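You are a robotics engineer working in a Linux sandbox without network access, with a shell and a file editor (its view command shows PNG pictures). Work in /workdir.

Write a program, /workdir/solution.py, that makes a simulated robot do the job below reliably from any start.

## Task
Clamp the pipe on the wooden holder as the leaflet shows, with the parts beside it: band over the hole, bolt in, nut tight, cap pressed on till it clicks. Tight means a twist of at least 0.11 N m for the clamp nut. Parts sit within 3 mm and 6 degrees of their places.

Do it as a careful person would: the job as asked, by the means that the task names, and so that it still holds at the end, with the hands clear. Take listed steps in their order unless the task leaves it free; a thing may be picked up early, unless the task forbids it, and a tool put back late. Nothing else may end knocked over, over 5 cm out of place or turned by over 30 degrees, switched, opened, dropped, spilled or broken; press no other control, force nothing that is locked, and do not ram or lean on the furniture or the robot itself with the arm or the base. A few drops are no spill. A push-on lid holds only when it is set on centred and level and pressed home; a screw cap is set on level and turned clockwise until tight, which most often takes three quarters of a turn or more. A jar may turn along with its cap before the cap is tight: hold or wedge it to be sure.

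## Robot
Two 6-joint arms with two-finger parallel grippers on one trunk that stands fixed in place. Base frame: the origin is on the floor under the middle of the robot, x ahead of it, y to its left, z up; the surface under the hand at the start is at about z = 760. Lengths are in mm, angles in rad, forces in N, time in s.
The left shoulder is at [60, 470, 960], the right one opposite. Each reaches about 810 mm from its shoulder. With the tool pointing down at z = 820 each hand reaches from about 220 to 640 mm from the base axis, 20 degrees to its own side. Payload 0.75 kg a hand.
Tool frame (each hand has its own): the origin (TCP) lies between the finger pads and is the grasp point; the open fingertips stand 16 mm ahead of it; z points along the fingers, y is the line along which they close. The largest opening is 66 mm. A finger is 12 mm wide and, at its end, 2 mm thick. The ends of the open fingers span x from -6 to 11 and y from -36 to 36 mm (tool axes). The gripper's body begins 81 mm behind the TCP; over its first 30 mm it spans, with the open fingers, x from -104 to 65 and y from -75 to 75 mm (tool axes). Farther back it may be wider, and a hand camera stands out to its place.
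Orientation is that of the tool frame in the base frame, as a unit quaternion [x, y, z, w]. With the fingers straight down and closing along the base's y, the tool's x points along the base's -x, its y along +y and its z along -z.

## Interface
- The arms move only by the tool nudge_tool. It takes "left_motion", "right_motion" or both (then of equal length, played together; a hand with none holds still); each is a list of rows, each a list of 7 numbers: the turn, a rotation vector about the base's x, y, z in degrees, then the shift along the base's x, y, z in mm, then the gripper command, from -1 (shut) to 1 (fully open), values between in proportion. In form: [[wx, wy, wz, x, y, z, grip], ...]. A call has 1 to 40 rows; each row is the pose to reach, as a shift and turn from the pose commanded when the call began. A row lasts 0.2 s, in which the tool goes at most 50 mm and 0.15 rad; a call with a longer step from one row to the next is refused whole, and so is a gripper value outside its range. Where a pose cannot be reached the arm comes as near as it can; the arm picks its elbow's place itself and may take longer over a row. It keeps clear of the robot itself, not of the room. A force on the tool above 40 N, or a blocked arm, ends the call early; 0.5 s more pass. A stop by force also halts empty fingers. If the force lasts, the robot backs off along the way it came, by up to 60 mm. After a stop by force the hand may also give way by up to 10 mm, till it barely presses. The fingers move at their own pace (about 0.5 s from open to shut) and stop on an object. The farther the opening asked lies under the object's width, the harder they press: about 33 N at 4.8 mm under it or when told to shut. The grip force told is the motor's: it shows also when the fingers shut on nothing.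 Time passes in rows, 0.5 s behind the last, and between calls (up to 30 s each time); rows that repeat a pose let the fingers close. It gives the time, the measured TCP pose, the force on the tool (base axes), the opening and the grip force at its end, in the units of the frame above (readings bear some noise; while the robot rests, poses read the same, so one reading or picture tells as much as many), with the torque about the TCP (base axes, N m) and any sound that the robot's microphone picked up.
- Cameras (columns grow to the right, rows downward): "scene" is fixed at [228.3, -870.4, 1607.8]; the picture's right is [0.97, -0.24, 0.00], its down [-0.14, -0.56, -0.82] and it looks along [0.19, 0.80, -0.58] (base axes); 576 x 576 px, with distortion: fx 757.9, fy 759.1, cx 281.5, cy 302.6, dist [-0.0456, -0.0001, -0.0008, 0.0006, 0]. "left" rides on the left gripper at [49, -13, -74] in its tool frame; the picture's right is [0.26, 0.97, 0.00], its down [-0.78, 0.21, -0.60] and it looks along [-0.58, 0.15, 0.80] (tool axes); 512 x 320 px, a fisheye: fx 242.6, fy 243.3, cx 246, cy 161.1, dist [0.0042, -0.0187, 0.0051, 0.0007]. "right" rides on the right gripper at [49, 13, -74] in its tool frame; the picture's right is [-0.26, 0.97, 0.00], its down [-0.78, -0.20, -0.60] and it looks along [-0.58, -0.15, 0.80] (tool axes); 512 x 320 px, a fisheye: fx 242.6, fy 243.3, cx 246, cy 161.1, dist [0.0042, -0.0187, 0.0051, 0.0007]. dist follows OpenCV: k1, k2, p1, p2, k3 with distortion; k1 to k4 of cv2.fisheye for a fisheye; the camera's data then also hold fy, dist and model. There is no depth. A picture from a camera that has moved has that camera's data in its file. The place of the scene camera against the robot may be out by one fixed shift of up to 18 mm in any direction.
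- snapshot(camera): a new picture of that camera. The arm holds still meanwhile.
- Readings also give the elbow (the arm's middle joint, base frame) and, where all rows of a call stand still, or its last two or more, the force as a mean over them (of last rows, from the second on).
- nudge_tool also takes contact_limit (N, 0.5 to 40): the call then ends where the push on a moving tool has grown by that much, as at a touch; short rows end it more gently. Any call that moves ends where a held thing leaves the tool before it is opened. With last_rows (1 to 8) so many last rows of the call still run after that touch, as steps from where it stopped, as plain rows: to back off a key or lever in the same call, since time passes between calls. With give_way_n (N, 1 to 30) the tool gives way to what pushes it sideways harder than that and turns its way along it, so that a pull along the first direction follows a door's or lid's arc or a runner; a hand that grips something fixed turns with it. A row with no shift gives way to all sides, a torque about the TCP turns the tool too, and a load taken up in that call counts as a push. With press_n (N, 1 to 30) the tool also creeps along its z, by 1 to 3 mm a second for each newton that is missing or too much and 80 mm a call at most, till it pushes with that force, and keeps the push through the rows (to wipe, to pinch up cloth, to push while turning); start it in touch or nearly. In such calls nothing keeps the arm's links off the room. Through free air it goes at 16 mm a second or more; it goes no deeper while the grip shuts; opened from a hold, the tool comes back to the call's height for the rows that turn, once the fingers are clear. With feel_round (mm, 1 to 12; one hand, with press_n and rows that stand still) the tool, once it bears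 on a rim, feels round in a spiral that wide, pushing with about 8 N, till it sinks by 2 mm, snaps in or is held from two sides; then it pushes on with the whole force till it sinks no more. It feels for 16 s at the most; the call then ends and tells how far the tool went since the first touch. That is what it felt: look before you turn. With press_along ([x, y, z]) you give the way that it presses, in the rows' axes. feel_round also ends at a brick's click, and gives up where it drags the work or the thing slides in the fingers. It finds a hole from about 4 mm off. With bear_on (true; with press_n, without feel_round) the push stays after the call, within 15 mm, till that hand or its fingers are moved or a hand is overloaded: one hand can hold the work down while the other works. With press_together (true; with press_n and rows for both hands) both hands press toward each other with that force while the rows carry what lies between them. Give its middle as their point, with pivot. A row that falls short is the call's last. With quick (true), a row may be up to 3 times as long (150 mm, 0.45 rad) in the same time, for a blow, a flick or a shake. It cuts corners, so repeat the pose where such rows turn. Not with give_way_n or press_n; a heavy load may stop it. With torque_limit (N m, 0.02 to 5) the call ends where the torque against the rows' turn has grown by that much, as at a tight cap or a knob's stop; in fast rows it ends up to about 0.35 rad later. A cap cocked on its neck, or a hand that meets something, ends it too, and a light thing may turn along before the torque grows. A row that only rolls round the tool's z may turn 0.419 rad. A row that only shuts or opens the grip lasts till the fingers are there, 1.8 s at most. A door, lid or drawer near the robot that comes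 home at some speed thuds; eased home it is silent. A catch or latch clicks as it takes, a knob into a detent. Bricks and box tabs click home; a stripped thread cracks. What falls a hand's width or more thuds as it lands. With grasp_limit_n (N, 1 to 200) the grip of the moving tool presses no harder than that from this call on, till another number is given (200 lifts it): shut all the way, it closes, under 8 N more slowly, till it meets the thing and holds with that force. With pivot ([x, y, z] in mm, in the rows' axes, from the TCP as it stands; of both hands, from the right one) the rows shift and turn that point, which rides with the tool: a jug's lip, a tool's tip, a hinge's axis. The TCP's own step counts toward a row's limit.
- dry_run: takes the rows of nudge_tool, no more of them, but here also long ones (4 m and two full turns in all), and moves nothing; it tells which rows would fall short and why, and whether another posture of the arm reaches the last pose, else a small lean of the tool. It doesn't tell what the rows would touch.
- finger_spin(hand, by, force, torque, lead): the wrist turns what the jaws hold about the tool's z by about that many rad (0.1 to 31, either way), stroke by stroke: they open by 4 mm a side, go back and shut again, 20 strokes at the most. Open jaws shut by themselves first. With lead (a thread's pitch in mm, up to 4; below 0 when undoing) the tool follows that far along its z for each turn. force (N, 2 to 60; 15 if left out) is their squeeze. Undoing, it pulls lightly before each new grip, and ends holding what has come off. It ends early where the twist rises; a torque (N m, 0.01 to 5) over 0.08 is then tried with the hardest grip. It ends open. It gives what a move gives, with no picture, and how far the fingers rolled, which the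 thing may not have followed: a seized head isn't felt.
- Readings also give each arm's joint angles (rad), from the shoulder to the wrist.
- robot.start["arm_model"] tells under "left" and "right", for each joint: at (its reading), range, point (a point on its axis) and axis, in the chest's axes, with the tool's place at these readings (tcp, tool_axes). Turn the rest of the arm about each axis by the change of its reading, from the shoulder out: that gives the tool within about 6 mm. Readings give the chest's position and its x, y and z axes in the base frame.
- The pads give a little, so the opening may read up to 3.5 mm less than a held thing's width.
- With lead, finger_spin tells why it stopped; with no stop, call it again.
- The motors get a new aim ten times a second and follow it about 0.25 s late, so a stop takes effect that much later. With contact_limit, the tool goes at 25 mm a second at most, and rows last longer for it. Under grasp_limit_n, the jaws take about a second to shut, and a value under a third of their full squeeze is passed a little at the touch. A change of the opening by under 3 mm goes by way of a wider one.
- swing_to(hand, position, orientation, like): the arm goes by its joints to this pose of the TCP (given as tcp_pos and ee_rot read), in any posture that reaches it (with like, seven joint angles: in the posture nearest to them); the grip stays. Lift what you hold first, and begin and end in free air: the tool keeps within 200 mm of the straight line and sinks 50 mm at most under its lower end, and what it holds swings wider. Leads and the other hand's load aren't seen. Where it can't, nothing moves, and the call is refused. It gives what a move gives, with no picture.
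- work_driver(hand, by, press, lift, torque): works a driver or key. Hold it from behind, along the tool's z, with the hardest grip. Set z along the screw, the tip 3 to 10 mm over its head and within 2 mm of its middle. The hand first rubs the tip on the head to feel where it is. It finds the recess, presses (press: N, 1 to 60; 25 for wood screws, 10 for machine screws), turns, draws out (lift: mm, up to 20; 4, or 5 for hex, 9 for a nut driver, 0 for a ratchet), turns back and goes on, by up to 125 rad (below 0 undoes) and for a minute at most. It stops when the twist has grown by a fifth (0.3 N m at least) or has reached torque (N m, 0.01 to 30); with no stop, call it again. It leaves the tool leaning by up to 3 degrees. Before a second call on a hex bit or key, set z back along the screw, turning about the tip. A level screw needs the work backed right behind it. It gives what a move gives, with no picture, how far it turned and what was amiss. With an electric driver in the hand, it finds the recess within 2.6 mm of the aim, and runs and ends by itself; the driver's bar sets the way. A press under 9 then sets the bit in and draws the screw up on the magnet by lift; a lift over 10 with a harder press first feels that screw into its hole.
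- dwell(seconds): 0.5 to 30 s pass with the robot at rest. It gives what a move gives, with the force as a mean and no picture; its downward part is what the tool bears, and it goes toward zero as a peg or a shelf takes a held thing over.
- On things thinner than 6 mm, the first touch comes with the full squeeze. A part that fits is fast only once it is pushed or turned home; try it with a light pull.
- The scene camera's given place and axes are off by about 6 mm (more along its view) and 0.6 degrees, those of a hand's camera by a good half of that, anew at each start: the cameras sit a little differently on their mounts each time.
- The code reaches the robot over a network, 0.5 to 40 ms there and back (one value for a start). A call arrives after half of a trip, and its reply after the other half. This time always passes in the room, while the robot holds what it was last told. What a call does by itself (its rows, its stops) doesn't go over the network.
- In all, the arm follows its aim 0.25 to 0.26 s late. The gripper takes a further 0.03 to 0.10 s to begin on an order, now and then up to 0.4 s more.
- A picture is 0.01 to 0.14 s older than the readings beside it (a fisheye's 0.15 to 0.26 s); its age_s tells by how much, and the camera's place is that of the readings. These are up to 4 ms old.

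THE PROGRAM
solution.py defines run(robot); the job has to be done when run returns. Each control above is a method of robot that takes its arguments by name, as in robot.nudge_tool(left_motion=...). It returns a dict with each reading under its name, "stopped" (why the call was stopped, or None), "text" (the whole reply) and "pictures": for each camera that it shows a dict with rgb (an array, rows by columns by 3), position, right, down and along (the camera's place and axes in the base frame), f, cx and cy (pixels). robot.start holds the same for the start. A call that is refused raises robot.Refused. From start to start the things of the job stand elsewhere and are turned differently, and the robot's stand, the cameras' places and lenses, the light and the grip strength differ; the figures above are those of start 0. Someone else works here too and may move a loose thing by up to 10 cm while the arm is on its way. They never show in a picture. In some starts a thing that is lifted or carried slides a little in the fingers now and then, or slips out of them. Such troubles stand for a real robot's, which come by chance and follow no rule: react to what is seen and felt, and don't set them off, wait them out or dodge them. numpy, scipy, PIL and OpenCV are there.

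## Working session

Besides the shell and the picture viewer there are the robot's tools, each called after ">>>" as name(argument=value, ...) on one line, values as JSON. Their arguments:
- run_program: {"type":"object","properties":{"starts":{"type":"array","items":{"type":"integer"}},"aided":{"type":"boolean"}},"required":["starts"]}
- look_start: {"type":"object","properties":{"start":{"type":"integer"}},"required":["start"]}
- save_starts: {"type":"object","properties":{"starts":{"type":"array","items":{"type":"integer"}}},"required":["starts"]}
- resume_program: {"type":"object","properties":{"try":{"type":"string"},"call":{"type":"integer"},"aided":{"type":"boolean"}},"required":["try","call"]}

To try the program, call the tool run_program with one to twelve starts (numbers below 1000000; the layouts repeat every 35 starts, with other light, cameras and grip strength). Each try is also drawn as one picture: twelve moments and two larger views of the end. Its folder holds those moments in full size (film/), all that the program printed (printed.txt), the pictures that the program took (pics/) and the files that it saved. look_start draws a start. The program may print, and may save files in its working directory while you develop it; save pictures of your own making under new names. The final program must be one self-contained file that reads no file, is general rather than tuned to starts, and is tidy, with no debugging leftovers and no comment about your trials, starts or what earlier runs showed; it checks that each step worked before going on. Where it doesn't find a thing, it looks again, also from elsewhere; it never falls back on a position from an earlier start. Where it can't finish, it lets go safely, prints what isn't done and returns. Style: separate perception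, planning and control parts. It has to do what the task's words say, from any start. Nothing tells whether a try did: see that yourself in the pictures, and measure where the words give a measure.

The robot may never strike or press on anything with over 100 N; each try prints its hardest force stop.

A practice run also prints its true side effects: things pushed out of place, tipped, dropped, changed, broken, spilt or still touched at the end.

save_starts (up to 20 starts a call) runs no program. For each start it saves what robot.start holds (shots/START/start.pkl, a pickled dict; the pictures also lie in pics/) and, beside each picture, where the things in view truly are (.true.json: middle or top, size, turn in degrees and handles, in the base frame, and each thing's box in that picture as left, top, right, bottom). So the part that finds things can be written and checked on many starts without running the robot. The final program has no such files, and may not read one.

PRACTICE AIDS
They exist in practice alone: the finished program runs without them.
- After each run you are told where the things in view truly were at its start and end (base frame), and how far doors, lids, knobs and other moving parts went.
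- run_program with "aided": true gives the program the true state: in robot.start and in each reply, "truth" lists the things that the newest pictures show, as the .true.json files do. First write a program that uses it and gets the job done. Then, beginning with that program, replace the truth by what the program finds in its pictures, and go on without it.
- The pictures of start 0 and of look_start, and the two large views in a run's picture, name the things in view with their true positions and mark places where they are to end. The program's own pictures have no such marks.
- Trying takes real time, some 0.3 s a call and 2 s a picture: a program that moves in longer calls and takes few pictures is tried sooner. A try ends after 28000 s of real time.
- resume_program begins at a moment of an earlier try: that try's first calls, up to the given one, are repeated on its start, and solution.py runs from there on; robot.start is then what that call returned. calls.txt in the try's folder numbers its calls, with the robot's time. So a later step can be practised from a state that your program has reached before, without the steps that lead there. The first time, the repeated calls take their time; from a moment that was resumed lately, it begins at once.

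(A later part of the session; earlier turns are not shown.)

```bash
cd /workdir && cat src/k_control.py src/m_handling.py src/m_scout.py src/m_spanner.py
```

```text
# ======================================================================================
# Control: one arm
# ======================================================================================

SCATTER = np.array([2.7, 2.9, 3.9, 0, 0, 0]) * 1e-3      # how surely a big joint stops where it should
STIFFNESS = np.array([40, 200, 240, 60, 80, 15]) * 1e3   # N mm a radian
BIG = np.array([1, 1, 1, 0, 0, 0])
ROLL = np.eye(6)[5]
OPEN_GAP = 66.0
FINGERTIPS = TIP_Z * Z


class Trouble(Exception):
    """A step did not work."""


def sag(q):
    """How far gravity pulls the joints from their aims."""
    upper, fore = np.sin(q[1] + 0.196), np.sin(q[1] + q[2])
    hand = fore * np.cos(q[4]) + np.cos(q[1] + q[2]) * np.cos(q[3]) * np.sin(q[4])
    return np.array([0, 16.3 * upper + 11.4 * fore + 0.6 * hand, 10.6 * fore + 6.7 * hand, 0, 0, 0]) * 1e-3


def play(q):
    """By how much each aim must lead before friction lets its joint move."""
    return np.array([4.7, 2.06 + 520 * abs(sag(q)[1]), 7.2, 1.5, 0.5, 5]) * 1e-3


class Arm:
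    """Moves one arm; poses are true poses of the tool in the base frame.

    The joints are springs with friction: aim is where the motors were last sent, and target is
    where the joints were meant to get by that.
    """

    def __init__(self, robot, belief, side):
        self.robot, self.belief, self.side = robot, belief, side
        self.reply, self.heard, self.holding, self.partner = robot.start, '', None, None
        self.grip = float(np.clip(2 * self.gap / OPEN_GAP - 1, -1, 1))
        picture = Picture(robot.start['pictures'][side])
        belief.add_arm(side, self._read(), inverse(forward(side, self._read())) @ picture.told)
        self._anchor(DOWN)

    @property
    def q(self):
        return self.belief.joints[self.side]

    @property
    def lead(self):
        """How far the joints' springs are wound."""
        return self.aim + sag(self.q) - self.q

    @property
    def tool(self):
        return self.belief.at(self.side)

    @property
    def gap(self):
        return self.reply[self.side + '_finger_gap']

    @property
    def twist(self):
        """The torque with which the wrist turns clockwise, in N m."""
        return -self.tool[:3, 2] @ self.reply[self.side + '_moment']

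    def _read(self):
        """The joint angles, refined by the finer reading of the tool's place."""
        q = joints_of(self.side, self.reply)
        tool, _, motion = chain(self.side, q)
        rate = motion[:3] - skew(tool[:3, 3]) @ motion[3:]
        miss = self.reply[self.side + '_tcp_pos'] - tool[:3, 3]
        return q + rate.T @ np.linalg.solve(rate @ rate.T + 200 ** 2 * np.eye(3), miss)

    def _anchor(self, rot=None):
        """At the start and after a stop, the motors hold the arm where it stands."""
        told = forward(self.side, self.q - sag(self.q))
        self.aim = solve(self.side, pose(told[:3, 3] - 2 * Z, told[:3, :3] if rot is None else rot))
        self.target = self.q

    def notice(self, reply):
        self.reply = reply
        self.belief.moved(self.side, self._read())

    def _send(self, aims, **options):
        """Plays joint aims as rows; tells whether they all ran."""
        steps = [self.aim]
        for aim in np.maximum(aims, (-9, -9, STRAIGHTEST, -9, -9, -9)):
            way = twist_of(inverse(forward(self.side, steps[-1])) @ forward(self.side, aim))
            n = int(max(np.linalg.norm(way[:3]) / 42, np.linalg.norm(way[3:]) / 0.14)) + 1
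            steps += list(np.linspace(steps[-1], aim, n + 1)[1:])
        for first in range(0, len(steps) - 1, 40):
            start, *tools = (forward(self.side, aim) for aim in steps[first:first + 41])
            rows = [np.r_[rotvec_of(tool[:3, :3] @ start[:3, :3].T) / DEG, tool[:3, 3] - start[:3, 3],
                          self.grip].tolist() for tool in tools]
            try:
                reply = self.robot.nudge_tool(**{self.side + '_motion': rows}, **options)
            except self.robot.Refused as refusal:
                raise Trouble(f'a move was refused: {refusal}') from refusal
            self.aim = steps[first + len(rows)]
            self.notice(reply)
            self.partner.notice(reply)
            self.heard += str(reply.get('heard') or '')
            if reply['stopped']:
                self._anchor()
                break
        if self.holding and (self.gap < 3 or 'left the tool' in (reply['stopped'] or '')):
            name = self.unhand()
            self.belief.drop(name)
            raise Trouble(f'the {name} slipped out of the fingers')
        return not reply['stopped']

    def unhand(self):
        """The held part moves with the hand no longer; tells its name."""
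        name, self.holding = self.holding, None
        self.belief.hang(name, 'holder')
        return name

    def follow(self, path, rest=0, touching=False, **options):
        """Goes through joint readings, leading each joint by the play of its friction."""
        before = last = self.target if touching else self.q
        lead, aims = np.clip(self.aim + sag(last) - last, -play(last), play(last)), []
        for q in path:
            lead = lead + (np.sign(q - last) * play(q) - lead) * np.minimum(1, np.abs(q - last) / 0.002)
            lead = np.where(q == last, 0, lead)
            last = self.target = q
            aims.append(q + lead - sag(q))
        ran = self._send(aims + aims[-1:] * rest, **options)
        if ran and not touching:
            driven = BIG * (np.abs(lead) > 0.85 * play(last)) * (np.abs(self.q - before) > 0.004)
            self._learn(driven * np.clip(last - self.q, -0.006, 0.006))
        return ran

    def _learn(self, short):
        """Joints that fall short in free air hint that the aim is not quite where it is reckoned."""
        wrist, reckoned = (chain(self.side, self.aim - share * short)[1][3] for share in (0.15, 0))
        self.aim = solve(self.side, pose(wrist - reckoned) @ forward(self.side, self.aim))

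    def line(self, goals, pace=20.0, touching=False, **options):
        """Goes straight to a pose, or through several, by pace mm a row."""
        tools = [self.belief.tool_at(self.side, self.target) if touching else self.tool]
        for goal in np.reshape(goals, (-1, 4, 4)):
            start = tools[-1]
            way = twist_of(inverse(start) @ goal)
            n = int(max(np.linalg.norm(way[:3]), 120 * np.linalg.norm(way[3:])) / pace) + 1
            tools += [slerp(start, goal, (k + 1) / n) for k in range(n)]
        path = self.belief.joints_for(self.side, tools[1:])
        path[:, 5] = np.unwrap(np.r_[self.q[5], path[:, 5]])[1:].clip(-3.1, 3.1)
        return self.follow(path, touching=touching, **options)

    def _rate(self, spot):
        """How a point that rides with the tool moves with the joints, and how the tool turns."""
        motion = chain(self.side, self.q + self.belief.values[self.side + ' arm'])[2]
        return np.vstack([motion[:3] - skew(spot) @ motion[3:], motion[3:]])

    def miss(self, goal, point=FINGERTIPS):
        """The shift that a point of the tool still lacks, and the turn."""
        tool = self.tool
        return np.r_[apply(goal, point) - apply(tool, point), rotvec_of(goal[:3, :3] @ tool[:3, :3].T)]

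    def step(self, goal, within=1.0, point=FINGERTIPS, pace=12.0, rest=0):
        """Goes a short way, sparing the big joints where the wrist will do.

        within tells how much a miss matters along x, y and z.
        """
        weights = np.r_[np.ones(3) / within, np.full(3, 30.0)]
        way = self.miss(goal, point)
        miss, rate = weights * way, weights[:, None] * self._rate(apply(self.tool, point))
        options = []
        for used in itertools.product((0, 1), (0, 1), (0, 1), [1], [1], [1]):
            moves = rate * used
            step = np.linalg.solve(moves.T @ moves + 8 ** 2 * np.eye(6), moves.T @ miss) * used
            options.append((np.sum((miss - rate @ step) ** 2) + np.sum((moves * SCATTER) ** 2), step))
        step = min(options, key=lambda option: option[0])[1]
        step += BIG * np.sign(step) * np.clip(np.sign(step) * self.lead - play(self.q), 0, 0.006)
        n = int(max(np.linalg.norm(way[:3]) / pace, np.abs(step).sum() / 0.08)) + 1
        self.target = self.q
        return self.follow(np.linspace(self.q, self.q + step, n + 1)[1:], rest, touching=True)

    def settle(self, goal, within=1.0, point=FINGERTIPS, tries=7):
        """Steps toward a pose till it is reached within so many mm; tells whether it was."""
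        for attempt in range(tries + 1):
            miss = self.miss(goal, point)
            if np.linalg.norm(np.r_[miss[:3] / within, 12 * miss[3:]]) < 1 + 0.12 * attempt:
                return True
            if attempt == tries or not self.step(goal, within, point):
                break
        return False

    def slack(self):
        """The aim at which the joints are unwound, so that the hand stays where it is."""
        self.target = self.q
        return self.q - sag(self.q) + (1 - BIG) * np.clip(self.lead, -0.003, 0.003)

    def roll(self, angle, **options):
        """Turns the last joint alone; tells whether it went all the way."""
        start = self.slack()
        start[5] = self.aim[5]
        self.target = self.target + angle * ROLL
        steps = np.linspace(0, angle, int(abs(angle) / 0.13) + 2)[1:]
        return self._send(start + np.outer(steps, ROLL), **options)

    def push(self, force, spot):
        """Winds the joints so that the hand presses with this force where it bears on something."""
        wound = self._rate(spot)[:3].T @ force / STIFFNESS
        lead = wound + np.clip(wound, -play(self.q), play(self.q))
        self.target = self.q
        return self._send(np.linspace(self.aim, self.q + lead - sag(self.q), 7)[1:])

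    def relax(self):
        self._send([self.slack()] * 2)

    def set_gap(self, gap, rows=2):
        self.grip = float(np.clip(2 * gap / OPEN_GAP - 1, -1, 1))
        if not self._send([self.slack()] * rows):
            self._send([self.slack()] * rows)
        return self.gap

# ======================================================================================
# Control: moving, taking and setting down
# ======================================================================================

SURE = {'band': 0.3, 'bolt': 0.37, 'nut': 0.36, 'cap': 0.34}   # the least support in plain view


class Hands:
    """Both arms with their cameras, and what they do with any part."""

    def __init__(self, robot):
        self.robot, self.belief = robot, Belief()
        self.arms = {side: Arm(robot, self.belief, side) for side in SIDES}
        for side in SIDES:
            self.arms[side].partner = self.arms[other_side(side)]
        self.eyes = Eyes(robot, self.belief, self.arms)
        self.planner = Planner(self.belief, self.arms)
        self.chooser = Chooser(self.belief, self.planner)

    def go(self, side, goal):
        if not self.arms[side].follow(self.planner.route(side, goal), rest=2):
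            raise Trouble(f'the {side} arm was stopped on its way')

    def park(self, side):
        home = pose((290, 340 if side == 'left' else -330, 1040), DOWN)
        if np.linalg.norm(self.arms[side].miss(home)[:3]) > 40:
            self.go(side, home)

    def make_way(self, side, tools):
        """Books these poses for an arm, and parks the other one if it is near them."""
        other = other_side(side)
        self.planner.booked = {side: list(self.belief.joints_for(side, tools)), other: []}
        if self.planner.room(other, self.arms[other].tool, ignore=BULK)[0] < 30:
            self.park(other)

    def view(self, side, point, distance, **way):
        """Brings a camera to where it sees a point; tells whether there is such a place."""
        if self.arms[side].gap < OPEN_GAP - 8:
            self.arms[side].set_gap(OPEN_GAP, 1)
        goal = self.planner.view(side, point, distance, **way)
        if goal is not None:
            self.go(side, goal)
        return goal is not None

    def sight(self, side, name):
        """Takes aim at a part; tells whether it is still there."""
        picture = self.eyes.picture(side)
        if name not in self.belief.mounted:
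            return self.eyes.see(picture, name, 0.8 * SURE[name])
        return self.eyes.see(picture, 'holder') + self.eyes.see(picture, name)

    def pick(self, side, name, grasp):
        """Closes a hand on a part; tells whether the part was still there."""
        arm, belief = self.arms[side], self.belief

        def goal(back=0.0):
            return pose(0.5 * back * Z) @ belief.at(name) @ grasp.at @ pose(-0.5 * back * Z)

        self.make_way(side, [goal(70), goal()])
        arm.set_gap(grasp.opening + 12, 1)
        self.go(side, goal(70))
        for back in (28, 10):
            if not self.sight(side, name):
                self.back_off(side)
                return False
            arm.line(goal(back), 12, rest=1)
        arm.set_gap(grasp.opening, 1)
        self.sight(side, name)
        arm.settle(goal(8), (1.5, 1.5, 4))
        arm.step(goal(1), (1, 1, 2), pace=3, rest=1)
        arm.settle(goal(), (1.4, 1.4, 1.0), tries=5)
        if abs(arm.set_gap(0, 3) + 0.5 - grasp.width) > 3:
            arm.set_gap(grasp.opening)
            self.back_off(side)
            return False
        arm.holding = name
        belief.hang(name, side)
        belief.loosen(name, spread(1.0, 2.0))
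        return True

    def lift(self, side):
        arm = self.arms[side]
        arm.line(pose(35 * Z) @ arm.tool, 9, rest=2)
        self.check_hold(side)

    def check_hold(self, side):
        self.eyes.see_held([self.eyes.picture(side)], self.arms[side].holding)

    def let_go(self, side, opening):
        arm = self.arms[side]
        arm.relax()
        self.belief.loosen(arm.unhand(), spread(0.8, 2.0))
        arm.set_gap(opening)

    def back_off(self, side, way=45.0):
        arm = self.arms[side]
        arm.line(pose(0.5 * way * Z) @ arm.tool @ pose(-0.5 * way * Z), 8, rest=1)

    def held_at(self, side, at):
        """The tool's pose that brings the held part to a pose."""
        return at @ self.belief.at(side, self.arms[side].holding)

    def put_down(self, side, at):
        arm, name = self.arms[side], self.arms[side].holding
        self.make_way(side, [self.held_at(side, at)])
        self.go(side, self.held_at(side, pose(25 * Z) @ at))
        self.check_hold(side)
        arm.line(self.held_at(side, pose(7 * Z) @ at), 6, rest=1)
        arm.settle(self.held_at(side, pose(6 * Z) @ at), 3)
        for _ in range(3):
            above = self.belief.at(name)[2, 3] - at[2, 3]
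            if above < 0.3:
                break
            arm.line(pose(-(above + 2) * Z) @ arm.tool, 2, touching=True, rest=1)
        self.let_go(side, arm.gap + 14)
        self.eyes.on_table(name, pose(np.r_[self.belief.at(name)[:2, 3], at[2, 3]], at[:3, :3]), 2, 3)
        self.back_off(side)

    def lay_aside(self, side):
        """Sets down what a hand holds wherever there is room."""
        name = self.arms[side].holding
        at = self.chooser.free_place(side, name, self.arms[side].gap)
        if at is None:
            raise Trouble(f'there is no place to set the {name} down')
        self.put_down(side, at)

# ======================================================================================
# Control: moving the cameras to find things
# ======================================================================================


class Scout:
    """Finds the things of the job, and finds them again when they are gone."""

    def __init__(self, hands):
        self.hands, self.belief, self.eyes = hands, hands.belief, hands.eyes
        self.shunned = {name: [] for name in LOOSE}   # places that proved wrong

    def on_holder(self, *point):
        return apply(self.belief.at('holder'), point)

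    def picture_of(self, point, distance, sides=None, slant=0.0, **way):
        """A picture of a point from the nearer arm, the other one being out of the way."""
        hands = self.hands
        for side in sides or sorted(SIDES, key=lambda s: np.linalg.norm(SHOULDERS[s] - point)):
            hands.planner.booked = {s: [] for s in SIDES}
            hands.park(other_side(side))
            if hands.view(side, point, distance, bearing=easy_bearing(side, point) + slant, **way):
                return self.eyes.picture(side)
        return None

    def find_holder(self):
        pictures = [self.eyes.picture(side, self.hands.robot.start['pictures'][side]) for side in SIDES]
        further = (self.picture_of(np.array([x, y, TABLE_Z]), 330, slant=slant, dip=50, over=170)
                   for x, slant in ((500, 0), (540, 25), (460, -25)) for y in (120, -20, 260))
        for picture in filter(None, itertools.chain(pictures, further)):
            self.eyes.find_holder(picture)
            if 'holder' in self.belief.known:
                self.eyes.find_leaflet(picture)
                if self.confirm_holder():
                    return
        raise Trouble('the holder was not found')

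    def confirm_holder(self):
        """Looks at the holder from several sides, which also tells the errors of both arms."""
        belief, seen = self.belief, 0
        for side, slants in (('left', (20, -30)), ('right', (25, -15))):
            for slant, dip in zip(slants, (50, 38)):
                picture = self.picture_of(self.on_holder(-20, -20, 40), 210, [side], slant, dip=dip, over=90)
                seen += bool(picture and self.eyes.see(picture, 'holder', 0.3))
                if picture and 'leaflet' in belief.known:
                    self.eyes.see(picture, 'leaflet', 0.38)
                elif picture:
                    self.eyes.find_leaflet(picture)
        if seen < 2:
            belief.drop('holder')
            belief.drop('leaflet')
        return seen >= 2

    def find_leaflet(self):
        for y, slant in ((60, 0), (0, -15), (120, 15)):
            if 'leaflet' not in self.belief.known:
                picture = self.picture_of(self.on_holder(130, y, 70), 370, None, slant, dip=28, over=150)
                if picture:
                    self.eyes.find_leaflet(picture)

    def sweep(self, survey, views):
        """Takes pictures until each open place of a survey is in so many of them."""
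        points = survey.open_places()
        for _ in range(4 * views):
            lack = np.maximum(views - survey.views_of(points), 0)
            if (lack > 0).mean() < 0.06 and lack.max(initial=0) < views:
                return
            near = np.linalg.norm(points[:, None] - points, axis=2) < 130
            weights = near[(near @ lack ** 2).argmax()] * lack
            target = weights @ points / weights.sum()
            slant = (0, 30, -30)[len(survey.pictures) % 3]
            picture = self.picture_of(target, 215, None, slant, dip=62, over=100)
            if picture:
                self.eyes.see(picture, 'holder', 0.33)
                survey.add(picture)
            else:
                points = points[np.linalg.norm(points - target, axis=1) > 60]

    def search(self, names, near=None, ways=slice(None)):
        """Finds parts on the table: round a place first, then all over, with ever more views."""
        for name in names:
            self.belief.drop(name)
        regions = [(self.on_holder(-30, -95, 0), (190, 290), ((2, 0.52), (3, 0.47), (5, 0.42)))]
        if near is not None:
            regions.insert(0, (near, (140, 140), ((2, 0.52), (3, 0.5))))
        for middle, reach, rounds in regions:
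            survey = Survey(self.belief, middle, reach)
            for views, least in rounds:
                self.sweep(survey, views)
                for name in [name for name in names if name not in self.belief.known]:
                    worth, at = survey.find(name, self.shunned[name], ways)
                    if worth > least:
                        self.eyes.on_table(name, at, 4, 8)
                if self.belief.known.issuperset(names):
                    return survey
        for name in names:
            self.shunned[name] = []
        return survey

    def inspect(self, name):
        """Looks closely at a part from several sides; tells whether it is where it was thought."""
        belief, eyes = self.belief, self.eyes
        for slant in {'bolt': (0, 40, -40), 'nut': (0, 30)}.get(name, (0,)):
            picture = self.picture_of(belief.at(name)[:3, 3] + 6 * Z, 145, None, slant, dip=50, over=45)
            if picture is None:
                continue
            if name == 'nut':
                eyes.find_flats(picture)
            if not eyes.see(picture, name, SURE):
                return False
        return True

    def locate(self, name):
        """Makes sure of a loose part's place, searching for it if need be."""
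        belief = self.belief
        for _ in range(5):
            if name in belief.known and self.inspect(name):
                return
            near = belief.at(name)[:3, 3] if name in belief.slots else None
            if name in belief.known:
                self.shunned[name].append(near[:2])
            self.search([name], near)
            if name not in belief.known:
                break
        raise Trouble(f'the {name} was not found')

# ======================================================================================
# Control: running the nut down with the fingers
# ======================================================================================

PITCH = 1.59
FLAT = np.pi / 3
NUT_GAP = 24.0   # the fingers clear the nut's corners, and still pass the band's tube
TIGHT = 0.23     # N m as read: the 0.11 asked for, the wrist's own friction, and a margin


class Spanner:
    """Turns the nut stroke by stroke with the last joint alone.

    The fingertips stay just over the lug. Held by the nut, bolt and band still slide freely, so
    every stroke also brings them to their places.
    """

    def __init__(self, work, height=THREAD_START):
        self.work, self.arm, self.belief, self.height = work, work.arm, work.belief, height
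        self.lean = 0
        while self.lean < 14 and solve(work.side, self.stance())[2] < 0.6:
            self.lean += 2
        self.stroke = FLAT * (5 if self.lean < 3 else 3 if self.lean < 7 else 2)

    def stance(self, over=0.0, like=DOWN):
        """The tool's pose for turning the nut, rolled like a given orientation."""
        x, y, _ = self.belief.at('bolt', 'holder')[:3, 3]
        z = NUT_SEAT + 6 + 0.4 * max(0, self.height - NUT_SEAT) + self.lean / 10 + over
        spot = apply(self.belief.at('holder'), (x, y, z))
        rot = turn(-unit(np.cross(Z, spot - SHOULDERS[self.arm.side])) * self.lean * DEG) @ DOWN
        return pose(spot, rot) @ spin(Z, yaw_of(rot.T @ like)) @ pose((2.2 - TIP_Z) * Z)

    def book(self):
        """Keeps the other arm away from all that the hand sweeps."""
        self.work.hands.make_way(self.arm.side, self.stance(5) @ turns(8))

    @property
    def hand(self):
        return self.belief.at(self.arm.side, 'holder') @ pose((TIP_Z - 2.2) * Z, DOWN)

    def off_place(self):
        """The shift that would bring the band over the hole and the bolt to the slot's end."""
        return np.array([BOLT_X - self.hand[0, 3], -self.belief.at('band', 'holder')[1, 3], 0])

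    def take_hold(self):
        """Turns the open hand back, by whole flats, and closes it on the nut."""
        arm = self.arm
        arm.settle(self.stance(like=arm.tool[:3, :3]), (2.5, 2.5, 2), tries=3)
        flats = np.round((arm.q[5] + self.stroke / 2) / FLAT - 0.3)
        if flats:
            arm.roll(-FLAT * flats)
        for lower in (0, 1.5):
            arm.settle(self.stance(-lower, arm.tool[:3, :3]), 1.4, tries=5)
            if 11 < arm.set_gap(0, 3) < 17:
                return
            arm.set_gap(NUT_GAP)
        raise Trouble('the fingers did not find the nut')

    def centre(self):
        shift = self.off_place()
        if shift[0] > -0.3 or abs(shift[1]) > 1:
            shift = self.belief.at('holder')[:3, :3] @ (shift + 1.2 * X)
            self.arm.step(pose(shift) @ self.arm.tool, (1, 1, 2), pace=2, rest=1)

    def wrench(self):
        """Turns on by small steps; tells whether the nut stood the twist."""
        arm, gap, twists = self.arm, self.arm.gap, [0.0]
        while len(twists) < 12 and twists[-1] < TIGHT + 0.05 and arm.gap < gap + 0.7 and arm.q[5] < 3.05:
            arm.roll(1.6 * DEG)
            twists.append(arm.twist)
        return max(twists) > TIGHT

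    def release(self):
        eyes = self.work.eyes
        x, yaw = self.hand[0, 3], yaw_of(self.hand)
        self.arm.set_gap(NUT_GAP)
        eyes.bolt_in_slot(min(BOLT_X, x))
        eyes.nut_on_bolt(max(NUT_SEAT, self.height), yaw)
        self.work.look()

    def tighten(self):
        """Runs the nut down till it stands the twist in two grips running, with all in place."""
        arm, firm = self.arm, 0
        for _ in range(int(16 * np.pi / self.stroke) + 6):
            self.take_hold()
            self.centre()
            before = arm.q[5]
            stiff = firm or not arm.roll(min(self.stroke, 2.7 - before), torque_limit=0.1)
            self.height -= PITCH * (arm.q[5] - before) / (2 * np.pi)
            low = self.height - NUT_SEAT
            firm = firm + 1 if (stiff and low < 3.5 or low < -0.8) and self.wrench() else 0
            self.release()
            x, y, _ = self.off_place()
            if firm > 1 and x < 1.8 and abs(y) < 1.6 + 0.2 * firm:
                return
        raise Trouble('the nut did not get tight')
```

```bash
cd /workdir && cat src/n_job.py hooks.py show.py tl.sh
```

```text
# ======================================================================================
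# The job
# ======================================================================================

AWAY = {'band': -Y, 'bolt': -X, 'nut': Z, 'cap': -Y}   # how each part comes off the holder again
WATCH = {   # what the other hand looks at: the point, the dip, and the bearings of left and right
    'band': ((0, PIPE_END + 10, PIPE_Z), 30, (-45, 30)),
    'bolt': ((-45, -20, 45), 20, (-40, 60)),
    'nut': ((BOLT_X, 0, 62), 20, (-40, 60)),
    'cap': ((0, PIPE_END, PIPE_Z), 30, (-45, 30)),
}
HOOK_Y = -38.5   # the band's slot is beside the block here, and its far prong still rests on it


class Fitting:
    """A part in one hand on its way to its place, while the other hand's camera watches.

    Places are poses of the part in the holder's frame.
    """

    def __init__(self, hands, side, name, turn_of_part):
        self.hands, self.belief, self.eyes = hands, hands.belief, hands.eyes
        self.side, self.arm, self.name, self.turn = side, hands.arms[side], name, turn_of_part
        self.watched = False

    @property
    def at(self):
        return self.belief.at(self.name, 'holder') @ inverse(self.turn)

    @property
    def nose(self):
        """The point of the part that goes in first, in the tool frame."""
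        return (self.belief.at(self.name, self.side) @ MOUTHS.get(self.name, np.eye(4)))[:3, 3]

    def tool(self, place):
        return self.hands.held_at(self.side, self.belief.at('holder') @ place @ self.turn)

    def approach(self, place):
        self.hands.make_way(self.side, [self.tool(p) for p in (place, *WORK[self.name])])
        self.hands.go(self.side, self.tool(place))
        self.look()

    def watch(self):
        point, dip, bearings = WATCH[self.name]
        side = other_side(self.side)
        self.watched = self.hands.view(side, apply(self.belief.at('holder'), point), 175,
                                       bearing=bearings[SIDES.index(side)], dip=dip, stiffness=2)

    def move(self, places, pace, **how):
        tools = [self.tool(place) for place in np.reshape(places, (-1, 4, 4))]
        if not self.arm.line(tools, pace, **{'rest': 1, **how}):
            raise Trouble(f'the {self.name} ran into something')

    def step(self, place, within=1.0, pace=1.5):
        if not self.arm.step(self.tool(place), within, self.nose, pace, rest=1):
            raise Trouble(f'the {self.name} ran into something')

    def settle(self, place, within):
        self.arm.settle(self.tool(place), within, self.nose)

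    def look(self):
        """Takes pictures, and follows the holder, the band on it and the held part in them."""
        eyes, held = self.eyes, self.arm.holding
        pictures = [eyes.picture(side) for side in [self.side] + [other_side(self.side)] * self.watched]
        for picture in pictures:
            eyes.see(picture, 'holder')
        if 'band' in self.belief.mounted and held != 'band':
            eyes.find_band_on_pipe(pictures)
        if held:
            eyes.see_held(pictures, held)
        return pictures

    def back_out(self):
        away = AWAY[self.name]
        way = away @ (WORK[self.name][0][:3, 3] - self.at[:3, 3])
        if way > -5:
            self.arm.relax()
            self.move(pose((way + 5) * away) @ self.at, 4)

    def leave(self, opening, way=45.0):
        """Lets go of the part, which now is on the holder, and looks at it from a little way off."""
        self.hands.let_go(self.side, opening)
        self.belief.mounted.add(self.name)
        self.hands.back_off(self.side, way)
        return self.look()


class Job:
    """The four steps of the leaflet, each of which checks its work and can be tried again."""

    def __init__(self, robot):
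        self.hands = Hands(robot)
        self.belief, self.eyes, self.scout = self.hands.belief, self.hands.eyes, Scout(self.hands)
        self.steps = {'band': self.fit_band, 'bolt': self.fit_bolt, 'nut': self.fit_nut, 'cap': self.fit_cap}
        self.done, self.work, self.clicked = set(), None, False

    def place_of(self, name):
        return self.belief.at(name, 'holder')

    @property
    def band_y(self):
        return self.place_of('band')[1, 3]

    @property
    def band_roll(self):
        return roll_of(self.place_of('band'))

    def fetch(self, name):
        """Gets a part into a hand that can bring it to its place."""
        hands, chooser, mounted = self.hands, self.hands.chooser, name in self.belief.mounted
        for _ in range(2 if mounted else 8):
            if not mounted:
                self.scout.locate(name)
            plan = chooser.plan(name, direct=mounted)
            if plan is None:
                raise Trouble(f'no arm can bring the {name} to its place')
            side, grasp, alike, stop = plan
            self.belief.reframe(name, alike)
            if not hands.pick(side, name, grasp):
                continue
            if not mounted:
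                hands.lift(side)
            if stop is not None:
                hands.put_down(side, stop)
                continue
            turn_of_part = chooser.turn_as_mounted(name) if mounted else chooser.turn_at_work(side, name, grasp)
            if turn_of_part is not None:
                self.work = Fitting(hands, side, name, turn_of_part)
                return self.work
            hands.lay_aside(side)
        raise Trouble(f'the {name} did not get into the right hand')

    def slip_on(self, work):
        """Hooks a part's upper lip over the pipe's end, levels the part and pushes it on."""
        def place(*how):
            return on_pipe(work.name, *how)

        work.approach(place(-18, 5, NOSE))
        work.watch()
        for _ in range(4):
            work.look()
            work.move(place(-9, 5, NOSE), 4)
            work.look()
            work.settle(place(-7, 5, NOSE), (1, 2.5, 1.5))
            work.move([place(2.5, 5, NOSE), place(4.5, -3, NOSE), place(9, -2, 4), place(16, -0.5)],
                      2, touching=True)
            work.look()
            if depth_on_pipe(work.name, work.at) > 9:
                return
            work.move(place(-12, 5, NOSE), 4, touching=True)
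        raise Trouble(f'the {work.name} did not go onto the pipe')

    # ---- the band ----

    def fit_band(self):
        work = self.fetch('band')
        if 'band' in self.belief.mounted:
            work.watch()
        else:
            self.slip_on(work)
            self.belief.mounted.add('band')
        work.move(pose((0, max(self.band_y, -55), PIPE_Z - 0.5)) @ spin(Y, 2 * DEG), 5, touching=True)
        y = 0.0
        for _ in range(5):
            work.look()
            if abs(self.band_y) < 1.3:
                break
            y -= 0.8 * self.band_y * (self.band_y > -20)
            work.move(pose((0, y, PIPE_Z - 0.5)), 5, touching=True, rest=2)
        work.leave(45)
        if abs(self.band_y) > 2.7 or self.band_roll < DROOP - 6:
            raise Trouble('the band is not over the hole')

    # ---- the bolt ----
    # The loose band's lower lug lies on the block, so that the bolt's head cannot get under it
    # there. The band is therefore pushed to the block's edge, hooked from below, and brought back.

    def fit_bolt(self):
        work = self.fetch('bolt')
        if 'bolt' in self.belief.mounted:
            work.watch()
            work.move(pose(3 * Z) @ work.at, 1.5)
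            work.look()
        else:
            work.approach(pose((-43, self.band_y + 28, 82)))
            work.watch()
            self.shove_band(work)
            self.hook_band(work)
        self.carry_band(work)
        self.seat_bolt(work)

    def watch_band(self, work):
        work.look()
        if self.band_roll < DROOP - 10:
            raise Trouble('the band has fallen off the block')

    def shove_band(self, work):
        work.move([pose((-41, self.band_y + 28, z)) for z in (70, 45)], 6)
        work.look()
        work.settle(pose((-41, self.band_y + 28, 43)), (2, 4, 1.5))
        if self.band_y > -25:
            work.move(pose((-41, -13, 43)), 4, rest=2)
            self.watch_band(work)
        for _ in range(6):
            if self.band_y < HOOK_Y + 1.7:
                return
            y = min(work.at[1, 3], self.band_y + 20.4) + HOOK_Y + 0.3 - self.band_y
            work.step(pose((-41, y, 43)), (2, 1, 2))
            self.watch_band(work)
        raise Trouble('the band did not slide')

    def hook_band(self, work):
        """Brings the bolt's head up under the lower lug, and its neck into the slot."""
        def place(x, z=None):
            grip = apply(self.belief.at(work.side, 'bolt'), BOLT_PAD)[2]
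            return pose((x, np.clip(self.band_y, HOOK_Y - 3, HOOK_Y), z or 42 - grip / 2))

        y = self.band_y
        work.move([pose(p) for p in ((-43, y + 27, 43), (-66, y + 27, 44))], 6)
        for _ in range(3):
            work.move([pose((-66, HOOK_Y - 2, 44)), pose(-2 * Y) @ place(-65), pose(-Y) @ place(-61)], 5)
            self.watch_band(work)
            work.settle(place(-60), (2, 1, 1))
            work.step(place(-50))
            self.watch_band(work)
            work.step(pose((-49, self.band_y, 40.5)), (1, 1, 2))
            self.watch_band(work)
            if self.band_roll > DROOP + 3 and self.wriggle(work, -41.5, 40.5, 2.5):
                return
            work.move([pose((x, HOOK_Y + 1.5, 42)) for x in (work.at[0, 3], -66)], 3)
            self.watch_band(work)
        raise Trouble('the bolt did not get under the lug')

    def wriggle(self, work, x, z, short):
        """Pushes the bolt along the slot, turning it to and fro where its neck sticks."""
        for reach in (0, 7, 14, 24, 45):
            y = self.band_y
            if reach:
                push = min(x, work.at[0, 3] + 3)
                work.move([pose((push, y, z)) @ spin(Z, k * reach * DEG) for k in (0, 1, -1, 0)], 5)
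            work.step(pose((x, y, z)))
            self.watch_band(work)
            if work.at[0, 3] > x - short:
                return True
        return False

    def carry_band(self, work):
        for _ in range(5):
            x, y = min(work.at[0, 3], BOLT_X - 3), work.at[1, 3] - self.band_y
            if abs(self.band_y) > 10:
                work.move([pose((x, work.at[1, 3], 41.5)), pose((x, y - 1, 41.5))], 3)
            else:
                work.settle(pose((x, y, BOLT_Z + 1.3)), (2, 1, 0.9))
            self.watch_band(work)
            if abs(self.band_y) < 1.3 and abs(work.at[2, 3] - BOLT_Z - 1.3) < 1.2:
                return
        if abs(self.band_y) > 2.7:
            raise Trouble('the band did not come along with the bolt')

    def seat_bolt(self, work):
        if not self.wriggle(work, BOLT_X + 1.5, BOLT_Z + 1.3, 3.5):
            raise Trouble('the bolt did not go to the end of the slot')
        work.step(pose((BOLT_X + 1, work.at[1, 3] - self.band_y, BOLT_Z - 0.5)), (1, 1, 1.5), 1)
        from_above = work.leave(24, 32)[:1]
        if self.eyes.find_bolt_in_slot(from_above) < ON_HOLDER['bolt'] - 0.04 or self.band_roll < DROOP / 2:
            raise Trouble('the bolt is not in the slot')
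        if self.place_of('bolt')[0, 3] < BOLT_X - 6 or abs(self.band_y) > 5:
            raise Trouble('the bolt is not home')

    # ---- the nut ----

    def fit_nut(self):
        spanner = self.reach_for_nut() if 'nut' in self.belief.mounted else self.start_nut(self.fetch('nut'))
        spanner.tighten()
        self.hands.back_off(spanner.arm.side, 32)
        self.eyes.find_nut_on_bolt(spanner.work.look()[:1], [NUT_SEAT])
        if abs(self.band_y) > 2.7 or self.place_of('nut')[0, 3] < BOLT_X - 2.7:
            raise Trouble('the tight nut is not in its place')

    def reach_for_nut(self):
        """Brings an open hand over the nut, which is on the bolt already."""
        height = min(self.place_of('nut')[2, 3], NUT_SEAT + 3)
        spanner = min((Spanner(Fitting(self.hands, side, 'nut', np.eye(4)), height) for side in SIDES),
                      key=lambda spanner: spanner.lean)
        self.work = work = spanner.work
        spanner.book()
        work.arm.set_gap(NUT_GAP, 1)
        self.hands.go(work.side, spanner.stance(30))
        work.watch()
        self.eyes.find_nut_on_bolt(work.look()[:1])
        flats = turn(Z * wrap(yaw_of(self.belief.at('nut')), FLAT)) @ DOWN
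        work.arm.line(spanner.stance(16, flats), 4)
        work.arm.settle(spanner.stance(15, flats), (1.2, 1.2, 3))
        work.arm.step(spanner.stance(1, flats), (1, 1, 2), pace=3)
        return spanner

    def start_nut(self, work):
        """Sets the nut on the bolt and turns it; if it has caught, it lifts the band's lugs."""
        def place(height, beside=0.0):
            x, y, _ = self.place_of('bolt')[:3, 3]
            return pose((x + beside, y, BOLT_Z + BOLT_H + height))

        spanner = Spanner(work)
        work.approach(place(25))
        spanner.book()
        work.watch()
        for beside in (0, 0, -2.5, 2, -5):
            work.move(place(11, beside), 4)
            work.look()
            work.settle(place(6, beside), (1.5, 1.5, 1.5))
            work.look()
            work.settle(place(5, beside), (0.8, 0.8, 2.5))
            work.step(place(-4, beside), (0.7, 0.7, 3))
            work.arm.roll(FLAT)
            work.turn = spin(Z, yaw_of(self.place_of('nut')))
            work.step(pose(7 * Z) @ work.at, (1, 1, 2))
            work.look()
            if self.band_roll > 5:
                break
            work.move([place(14), place(14) @ spin(Z, FLAT)], 6)
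            work.turn = spin(Z, yaw_of(self.place_of('nut')))
        else:
            raise Trouble('the nut did not catch the thread')
        work.step(pose((BOLT_X, work.at[1, 3] - self.band_y, THREAD_START - 0.5)))
        work.arm.unhand()
        self.belief.mounted.add('nut')
        spanner.release()
        return spanner

    # ---- the cap ----

    def fit_cap(self):
        work = self.fetch('cap')
        work.arm.heard = ''
        if 'cap' in self.belief.mounted:
            work.watch()
        else:
            self.slip_on(work)
        work.move(on_pipe('cap', CAP_DEPTH + 2, -0.3), 2, touching=True, rest=2)
        self.press_cap(work)
        if not self.eyes.find_cap_on_pipe(work.leave(50, 60)) or not self.cap_is_home():
            raise Trouble('the cap is not home')

    def press_cap(self, work):
        along = self.belief.at('holder')[:3, 1]
        for push in range(6, 39, 4):
            if 'snap' in work.arm.heard or 'click' in work.arm.heard:
                self.clicked = True
                return
            if push > 34 or not work.arm.push(push * along, self.belief.at('cap')[:3, 3]):
                break
        raise Trouble('the cap did not click')

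    def cap_is_home(self):
        return self.clicked and depth_on_pipe('cap', self.place_of('cap')) > CAP_DEPTH - 3

    # ---- the whole ----

    def free_hands(self):
        """Sets down or lets go of what the hands hold, and brings them out of the way."""
        hands, work = self.hands, self.work
        for side, arm in hands.arms.items():
            if arm.holding and arm.holding not in self.belief.mounted:
                if work and work.name == arm.holding:
                    work.back_out()
                hands.lay_aside(side)
            elif arm.holding:
                hands.let_go(side, arm.gap + 14)
            elif arm.gap < NUT_GAP - 2:
                arm.set_gap(NUT_GAP)
            if hands.planner.room(side, arm.tool)[0] < 12:
                hands.back_off(side)
        hands.planner.booked = {side: [] for side in SIDES}
        for side in SIDES:
            hands.park(side)

    def take_stock(self, name):
        """After a step went wrong: sees what is on the holder, and which steps still stand."""
        belief = self.belief
        doubtful = {name} if name in belief.mounted or name not in belief.known else set()
        if self.work and name == 'nut' and name not in belief.mounted:
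            doubtful.add('bolt')
        self.work = None
        for part, there in self.scout.review(belief.mounted | doubtful).items():
            if there:
                belief.mounted.add(part)
            elif part in doubtful:
                belief.mounted.discard(part)
                belief.drop(part)
        self.done &= belief.mounted
        if 'band' in self.done and self.band_roll < DROOP - 10:
            self.done.discard('band')
        if 'cap' in belief.mounted and self.cap_is_home():
            self.done.add('cap')

    def missing(self):
        return [name for name in self.steps if name not in self.done]

    def run(self):
        failed = None
        for _ in range(12):
            name = self.missing()[0]
            try:
                if failed:
                    self.free_hands()
                if self.hands.chooser.bare is None:
                    self.scout.look_round()
                elif failed:
                    self.take_stock(failed)
                for name in self.missing():
                    self.steps[name]()
                    self.done.add(name)
                    self.work = None
                break
            except Trouble as trouble:
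                print(f'Setback: {trouble}.')
                failed = name
        self.finish()

    def finish(self):
        for _ in range(3):
            try:
                self.free_hands()
                break
            except Trouble as trouble:
                print(f'Setback: {trouble}.')
        print('Not done: ' + ', '.join(self.missing()) + '.' if self.missing() else 'The pipe is clamped.')


def run(robot):
    Job(robot).run()
# ---------------- dev hooks ----------------
import pickle as _pk, copy as _copy, time as _time, json as _json, traceback as _tb
np.set_printoptions(precision=2,suppress=True,linewidth=200)
import builtins as _bi
_logf=open('log.txt','w')
def print(*a,**k): _bi.print(*a,**k,file=_logf); _logf.flush()
_D=dict(grip={},log=[],pics=[],truth={},fresh=set(),calls=0,wall={},H=None,t0=_time.time(),lay=None,moved={})
_NAMES=dict(band='steel band clamp',bolt='short carriage bolt',nut='clamp nut',cap='white end cap',socket='tall socket',leaflet='clamp leaflet')
_BACK={v:k for k,v in _NAMES.items()}
def _v(v,f='%.1f'): return '('+' '.join(f%x for x in v)+')'
def _tw(t): d=twist_of(t); return _v(d[:3])+_v(d[3:]/DEG)
class _Robot:
    def __init__(s,r):
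        _D['log'].append(('start',{},{a:b for a,b in r.start.items() if a not in('pictures','truth')})); s._r=r; s.start=r.start; s.Refused=r.Refused; s._note(r.start)
        if 'nut' in _D['truth']:
            HT=_json.load(open('/workdir/holder_true.json'))
            for k in HT:
                tt=[t for c in('scene','left','right') for t in _json.load(open(f'/workdir/shots/{k}/pics/000_{c}.true.json'))['things'] if t['name']=='clamp nut']
                if np.allclose(tt[0]['centre'],_D['truth']['nut']['centre'],atol=1.5): _D['lay']=int(k);_D['H']=np.r_[HT[k][:2],760];print('LAYOUT',k,HT[k][:2])
    def _note(s,rep):
        if rep.get('truth') is not None: _D['fresh']=set()
        for t in rep.get('truth',[]) or []:
            n=_BACK.get(t['name'],t['name']);o=_D['truth'].get(n);B=_D.get('B')
            if o and B and np.linalg.norm(np.subtract(o['centre'],t['centre']))>8 and n not in _D['grip'] and B.parents.get(n)=='holder': print('  MOVED',n,o['centre'],'->',t['centre'],t['yaw'],t['tilt'],'at #%d'%_D['calls'])
            _D['truth'][n]=t;_D['fresh'].add(n)
            if B and B.parents.get(n)=='holder': _D['grip'].pop(n,None)
    def __getattr__(s,k):
        f=getattr(s._r,k)
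        def g(**kw):
            _D['calls']+=1;t=_time.time()
            rep=f(**kw); t=_time.time()-t; s._note(rep); _D['log'].append((k,kw,{a:b for a,b in rep.items() if a not in('pictures','truth')},t))
            w=_D['wall'].setdefault(k,[0,0]);w[0]+=1;w[1]+=t
            head=' '.join(l for l in rep['text'].split('\n') if not l.startswith(('time_s','left_','right_','chest')) and 'joints allow a turn' not in l and 'stops so far' not in l)
            if k!='snapshot' and (rep['stopped'] or head): print('  #%d %s: %s'%(_D['calls'],k,head[:300].replace('\n',' ')))
            return rep
        return g
_MID=dict(band=(-16,0,0),bolt=(0,0,15),nut=(0,0,4.15),cap=(0,0,13.5),socket=(0,0,32),leaflet=(0,0,94))
def _state(B,n):
    h=B.at(n,'holder');c=apply(h,_MID[n]);x=_v(h[:3,3])
    x+=' r%.1f y%.0f'%(roll_of(h),yaw_of(h)/DEG) if n=='band' else ' t%.0f y%.0f'%(np.arccos(np.clip(h[2,2],-1,1))/DEG,yaw_of(h)/DEG)
    if n in _D['fresh'] and _D['H'] is not None:
        t=_D['truth'][n];x+=' E'+_v(c-(t['centre']-_D['H']))+' T t%d y%d'%(t['tilt'],t['yaw']+90*(n in('band','nut','leaflet')))
    if B.parents[n] in SIDES and n in _D['grip']: x+=' slip'+_v(twist_of(inverse(_D['grip'][n])@B.at(n,B.parents[n]))*[1,1,1,57,57,57],'%.0f')
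    return x
_pic0=Eyes.picture
def _picture(self,side,data=None):
    _D['B']=self.belief
    data=data or self.robot.snapshot(camera=side)['pictures'][side]
    p=_pic0(self,side,data); p.no=_D['calls']
    p.rec=dict(no=p.no,side=side,data=data,gap=self.arms[side].gap,gaps={s:a.gap for s,a in self.arms.items()},before=_copy.deepcopy(self.belief),after=_copy.deepcopy(self.belief),fits={},truth={k:_D['truth'][k] for k in _D['fresh']},where=[f.name for f in _tb.extract_stack()[-7:-1]])
    _D['pics'].append(p.rec); return p
Eyes.picture=_picture
_fit0=Eyes.fit
def _fit(self,picture,name,*a,**k):
    f=_fit0(self,picture,name,*a,**k); picture.rec['fits'][name]=f; return f
Eyes.fit=_fit
_see0=Eyes.see
def _see(self,picture,name,*a,**k):
    pre=self.belief.at(name,picture.camera); ok=_see0(self,picture,name,*a,**k); f=picture.rec['fits'].get(name)
    d=twist_of(inverse(pre)@self.belief.at(name,picture.camera));B=self.belief
    if name!='holder' or not ok or np.linalg.norm(d[:3])>2.5: print('  #%d %s %s %s %.2f n%d d%.1f/%.0f %s'%(picture.no,picture.side[0],name,'ok' if ok else 'NO',f.support,f.count,np.linalg.norm(d[:3]),np.linalg.norm(d[3:])/DEG,'' if name=='holder' else _state(B,name)))
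    picture.rec['after']=_copy.deepcopy(self.belief); return ok
Eyes.see=_see
def _save(): _pk.dump(_D['log'],open('calls.pkl','wb'));_pk.dump([dict(r,before=r['before'].__dict__,after=r['after'].__dict__,fits={k:v.__dict__ for k,v in r['fits'].items()}) for r in _D['pics']],open('pics.pkl','wb'))
_hang0=Belief.hang
def _hang(self,name,parent):
    _hang0(self,name,parent)
    if parent in SIDES: _D['grip'][name]=self.at(name,parent)
Belief.hang=_hang
def _wrap(cls,k,show,before=None):
    f=getattr(cls,k)
    def g(self,*a,**kw):
        if before: print('%s #%d t%.0f'%(before(self,*a,**kw),_D['calls'],_time.time()-_D['t0']))
        n=_D['calls'];r=f(self,*a,**kw);t=show and show(self,r,_D['calls']-n,*a,**kw)
        if t: print('  #%d %s %s'%(_D['calls'],k,t))
        return r
    setattr(cls,k,g)
def _err(s,goal):
    goal=np.reshape(goal,(-1,4,4))[-1]
    return _v(s.tool[:3,3]-goal[:3,3])+_v(rotvec_of(s.tool[:3,:3]@goal[:3,:3].T)/DEG)+' F'+_v(s.force,'%.0f')
def _tip(s): return _v(apply(s.belief.at(s.side,'holder'),(0,0,TIP_Z)))
_wrap(Arm,'settle',lambda s,r,n,goal,*a,**k:'%s %s n%d q2 %.2f %s'%(s.side[0],r,n,s.q[2],_err(s,goal)) if n>0 and (not r or n>4) else '')
_wrap(Arm,'line',lambda s,r,n,goal,*a,**k:'%s %s'%(s.side[0],_err(s,goal)) if k.get('touching') else '')
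_wrap(Arm,'set_gap',lambda s,r,n,gap,*a,**k:'%s %.1f f %.1f'%(s.side[0],r,s.reply[s.side+'_finger_force']) if gap==0 or abs(r-gap)>2 else '')
_wrap(Arm,'roll',lambda s,r,n,a,**k:'%.0f %s q5 %.3f lag %.0f M %.2f gap %.1f tip%s F%s'%(a/DEG,r,s.q[5],1000*s.lead[5],s.twist,s.gap,_tip(s),_v(s.force,'%.0f')))
_wrap(Arm,'push',lambda s,r,n,f,*a,**k:'%s F%s tip%s lead%s'%(_v(f,'%.0f'),_v(s.force,'%.0f'),_tip(s),_v(s.lead*1000,'%.0f')) if np.any(f) else '')
_wrap(Survey,'find',lambda s,r,n,name,*a,**k:'%s %.2f %s n%d'%(name,r[0],None if r[1] is None else (_v((s.belief.at(None,'holder')@r[1])[:3,3],'%.0f'),'T',name in _D['truth'] and _D['H'] is not None and _v(_D['truth'][name]['centre']-_D['H'],'%.0f')),len(s.pictures)))
_wrap(Chooser,'plan',lambda s,r,n,name,*a,**k:'%s %s'%(name,r and (r[0],GRASPS[name].index(r[1]),r[3] is not None and _v((s.belief.at(None,'holder')@r[3])[:3,3],'%.0f'))))
for _c,_ks in ((Job,'look_round fit_band fit_bolt fit_nut fit_cap recover slip_on shove_band hook_band carry_band start_nut press_cap'),(Scout,'search inspect'),(Hands,'pick put_down lay_aside'),(Spanner,'tighten wrench'),(Job,'reach_for_nut wriggle')):
    for _k in _ks.split():
        if hasattr(_c,_k): _wrap(_c,_k,None,lambda s,*a,_k=_k,**k:_k.upper()+' '+' '.join(x for x in a if isinstance(x,str)))
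_run0=run
def run(robot):
    try: _run0(_Robot(robot))
    except Exception: print(_tb.format_exc());raise
    finally:
        print('END calls',_D['calls'],'wall %.0f cpu %.0f'%(_time.time()-_D['t0'],_time.process_time()),{k:(v[0],round(v[1])) for k,v in _D['wall'].items()});_save()
"""python3 show.py rundir [first last | n1,n2] [scale] [zoom name]"""
from dev import *
import sys
def loadrun(d):
    R=pickle.load(open(d+'/pics.pkl','rb'))
    for r in R:
        for k in('before','after'):
            b=Belief();b.__dict__.update(r[k]);r[k]=b
    return R
def recpic(r):
    p=Picture(r['data']);p.camera=r['side']+' camera';mask_fingers(p,r['before'].at(p.camera,r['side']),r['gap']);return p
def items(r,names=None,which='after'):
    B=r[which];cam=r['side']+' camera';N=[n for n in SHAPES if n in B.slots]
    return [(SHAPES[n],B.at(n,cam),[(B.at(o,n),SHAPES[o]) for o in N if o!=n],(0,0,255) if n!='holder' else (255,0,0)) for n in (names or r['fits']) if n in N]
if __name__=='__main__':
    R=loadrun(sys.argv[1]);sel=sys.argv[2];zoom=sys.argv[3] if len(sys.argv)>3 else None
    if '-' in sel: a,b=map(int,sel.split('-'));R=[r for r in R if a<=r['no']<=b]
    else: R=[r for r in R if r['no'] in list(map(int,sel.split(',')))]
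    ims=[];raw=os.environ.get('RAW');sc=float(os.environ.get('SC',3 if zoom else 1))
    for r in R:
        p=recpic(r);it=[] if raw else items(r)
        if zoom:
            c=p.project(apply(r['after'].at(zoom.split(':')[0],p.camera),eval(zoom.split(':')[1]) if ':' in zoom else [0,0,0]))
            ims.append(draw(p,it,sc,c,(400,320),'%d %s'%(r['no'],r['side'])))
        else: ims.append(draw(p,it,sc,label='%d %s'%(r['no'],r['side'])))
    sheet(ims,min(len(ims),int(os.environ.get('COLS',4 if zoom else 3))))
#!/bin/bash
# tl.sh run first last : log between call numbers, without plain successful looks
awk -v a=$2 -v b=$3 '{ if (match($0,/#[0-9]+/)) n=substr($0,RSTART+1,RLENGTH-1)+0; if (n>=a && n<=b) print }' /workdir/runs/$1/log.txt | cut -c1-${W:-150}
```

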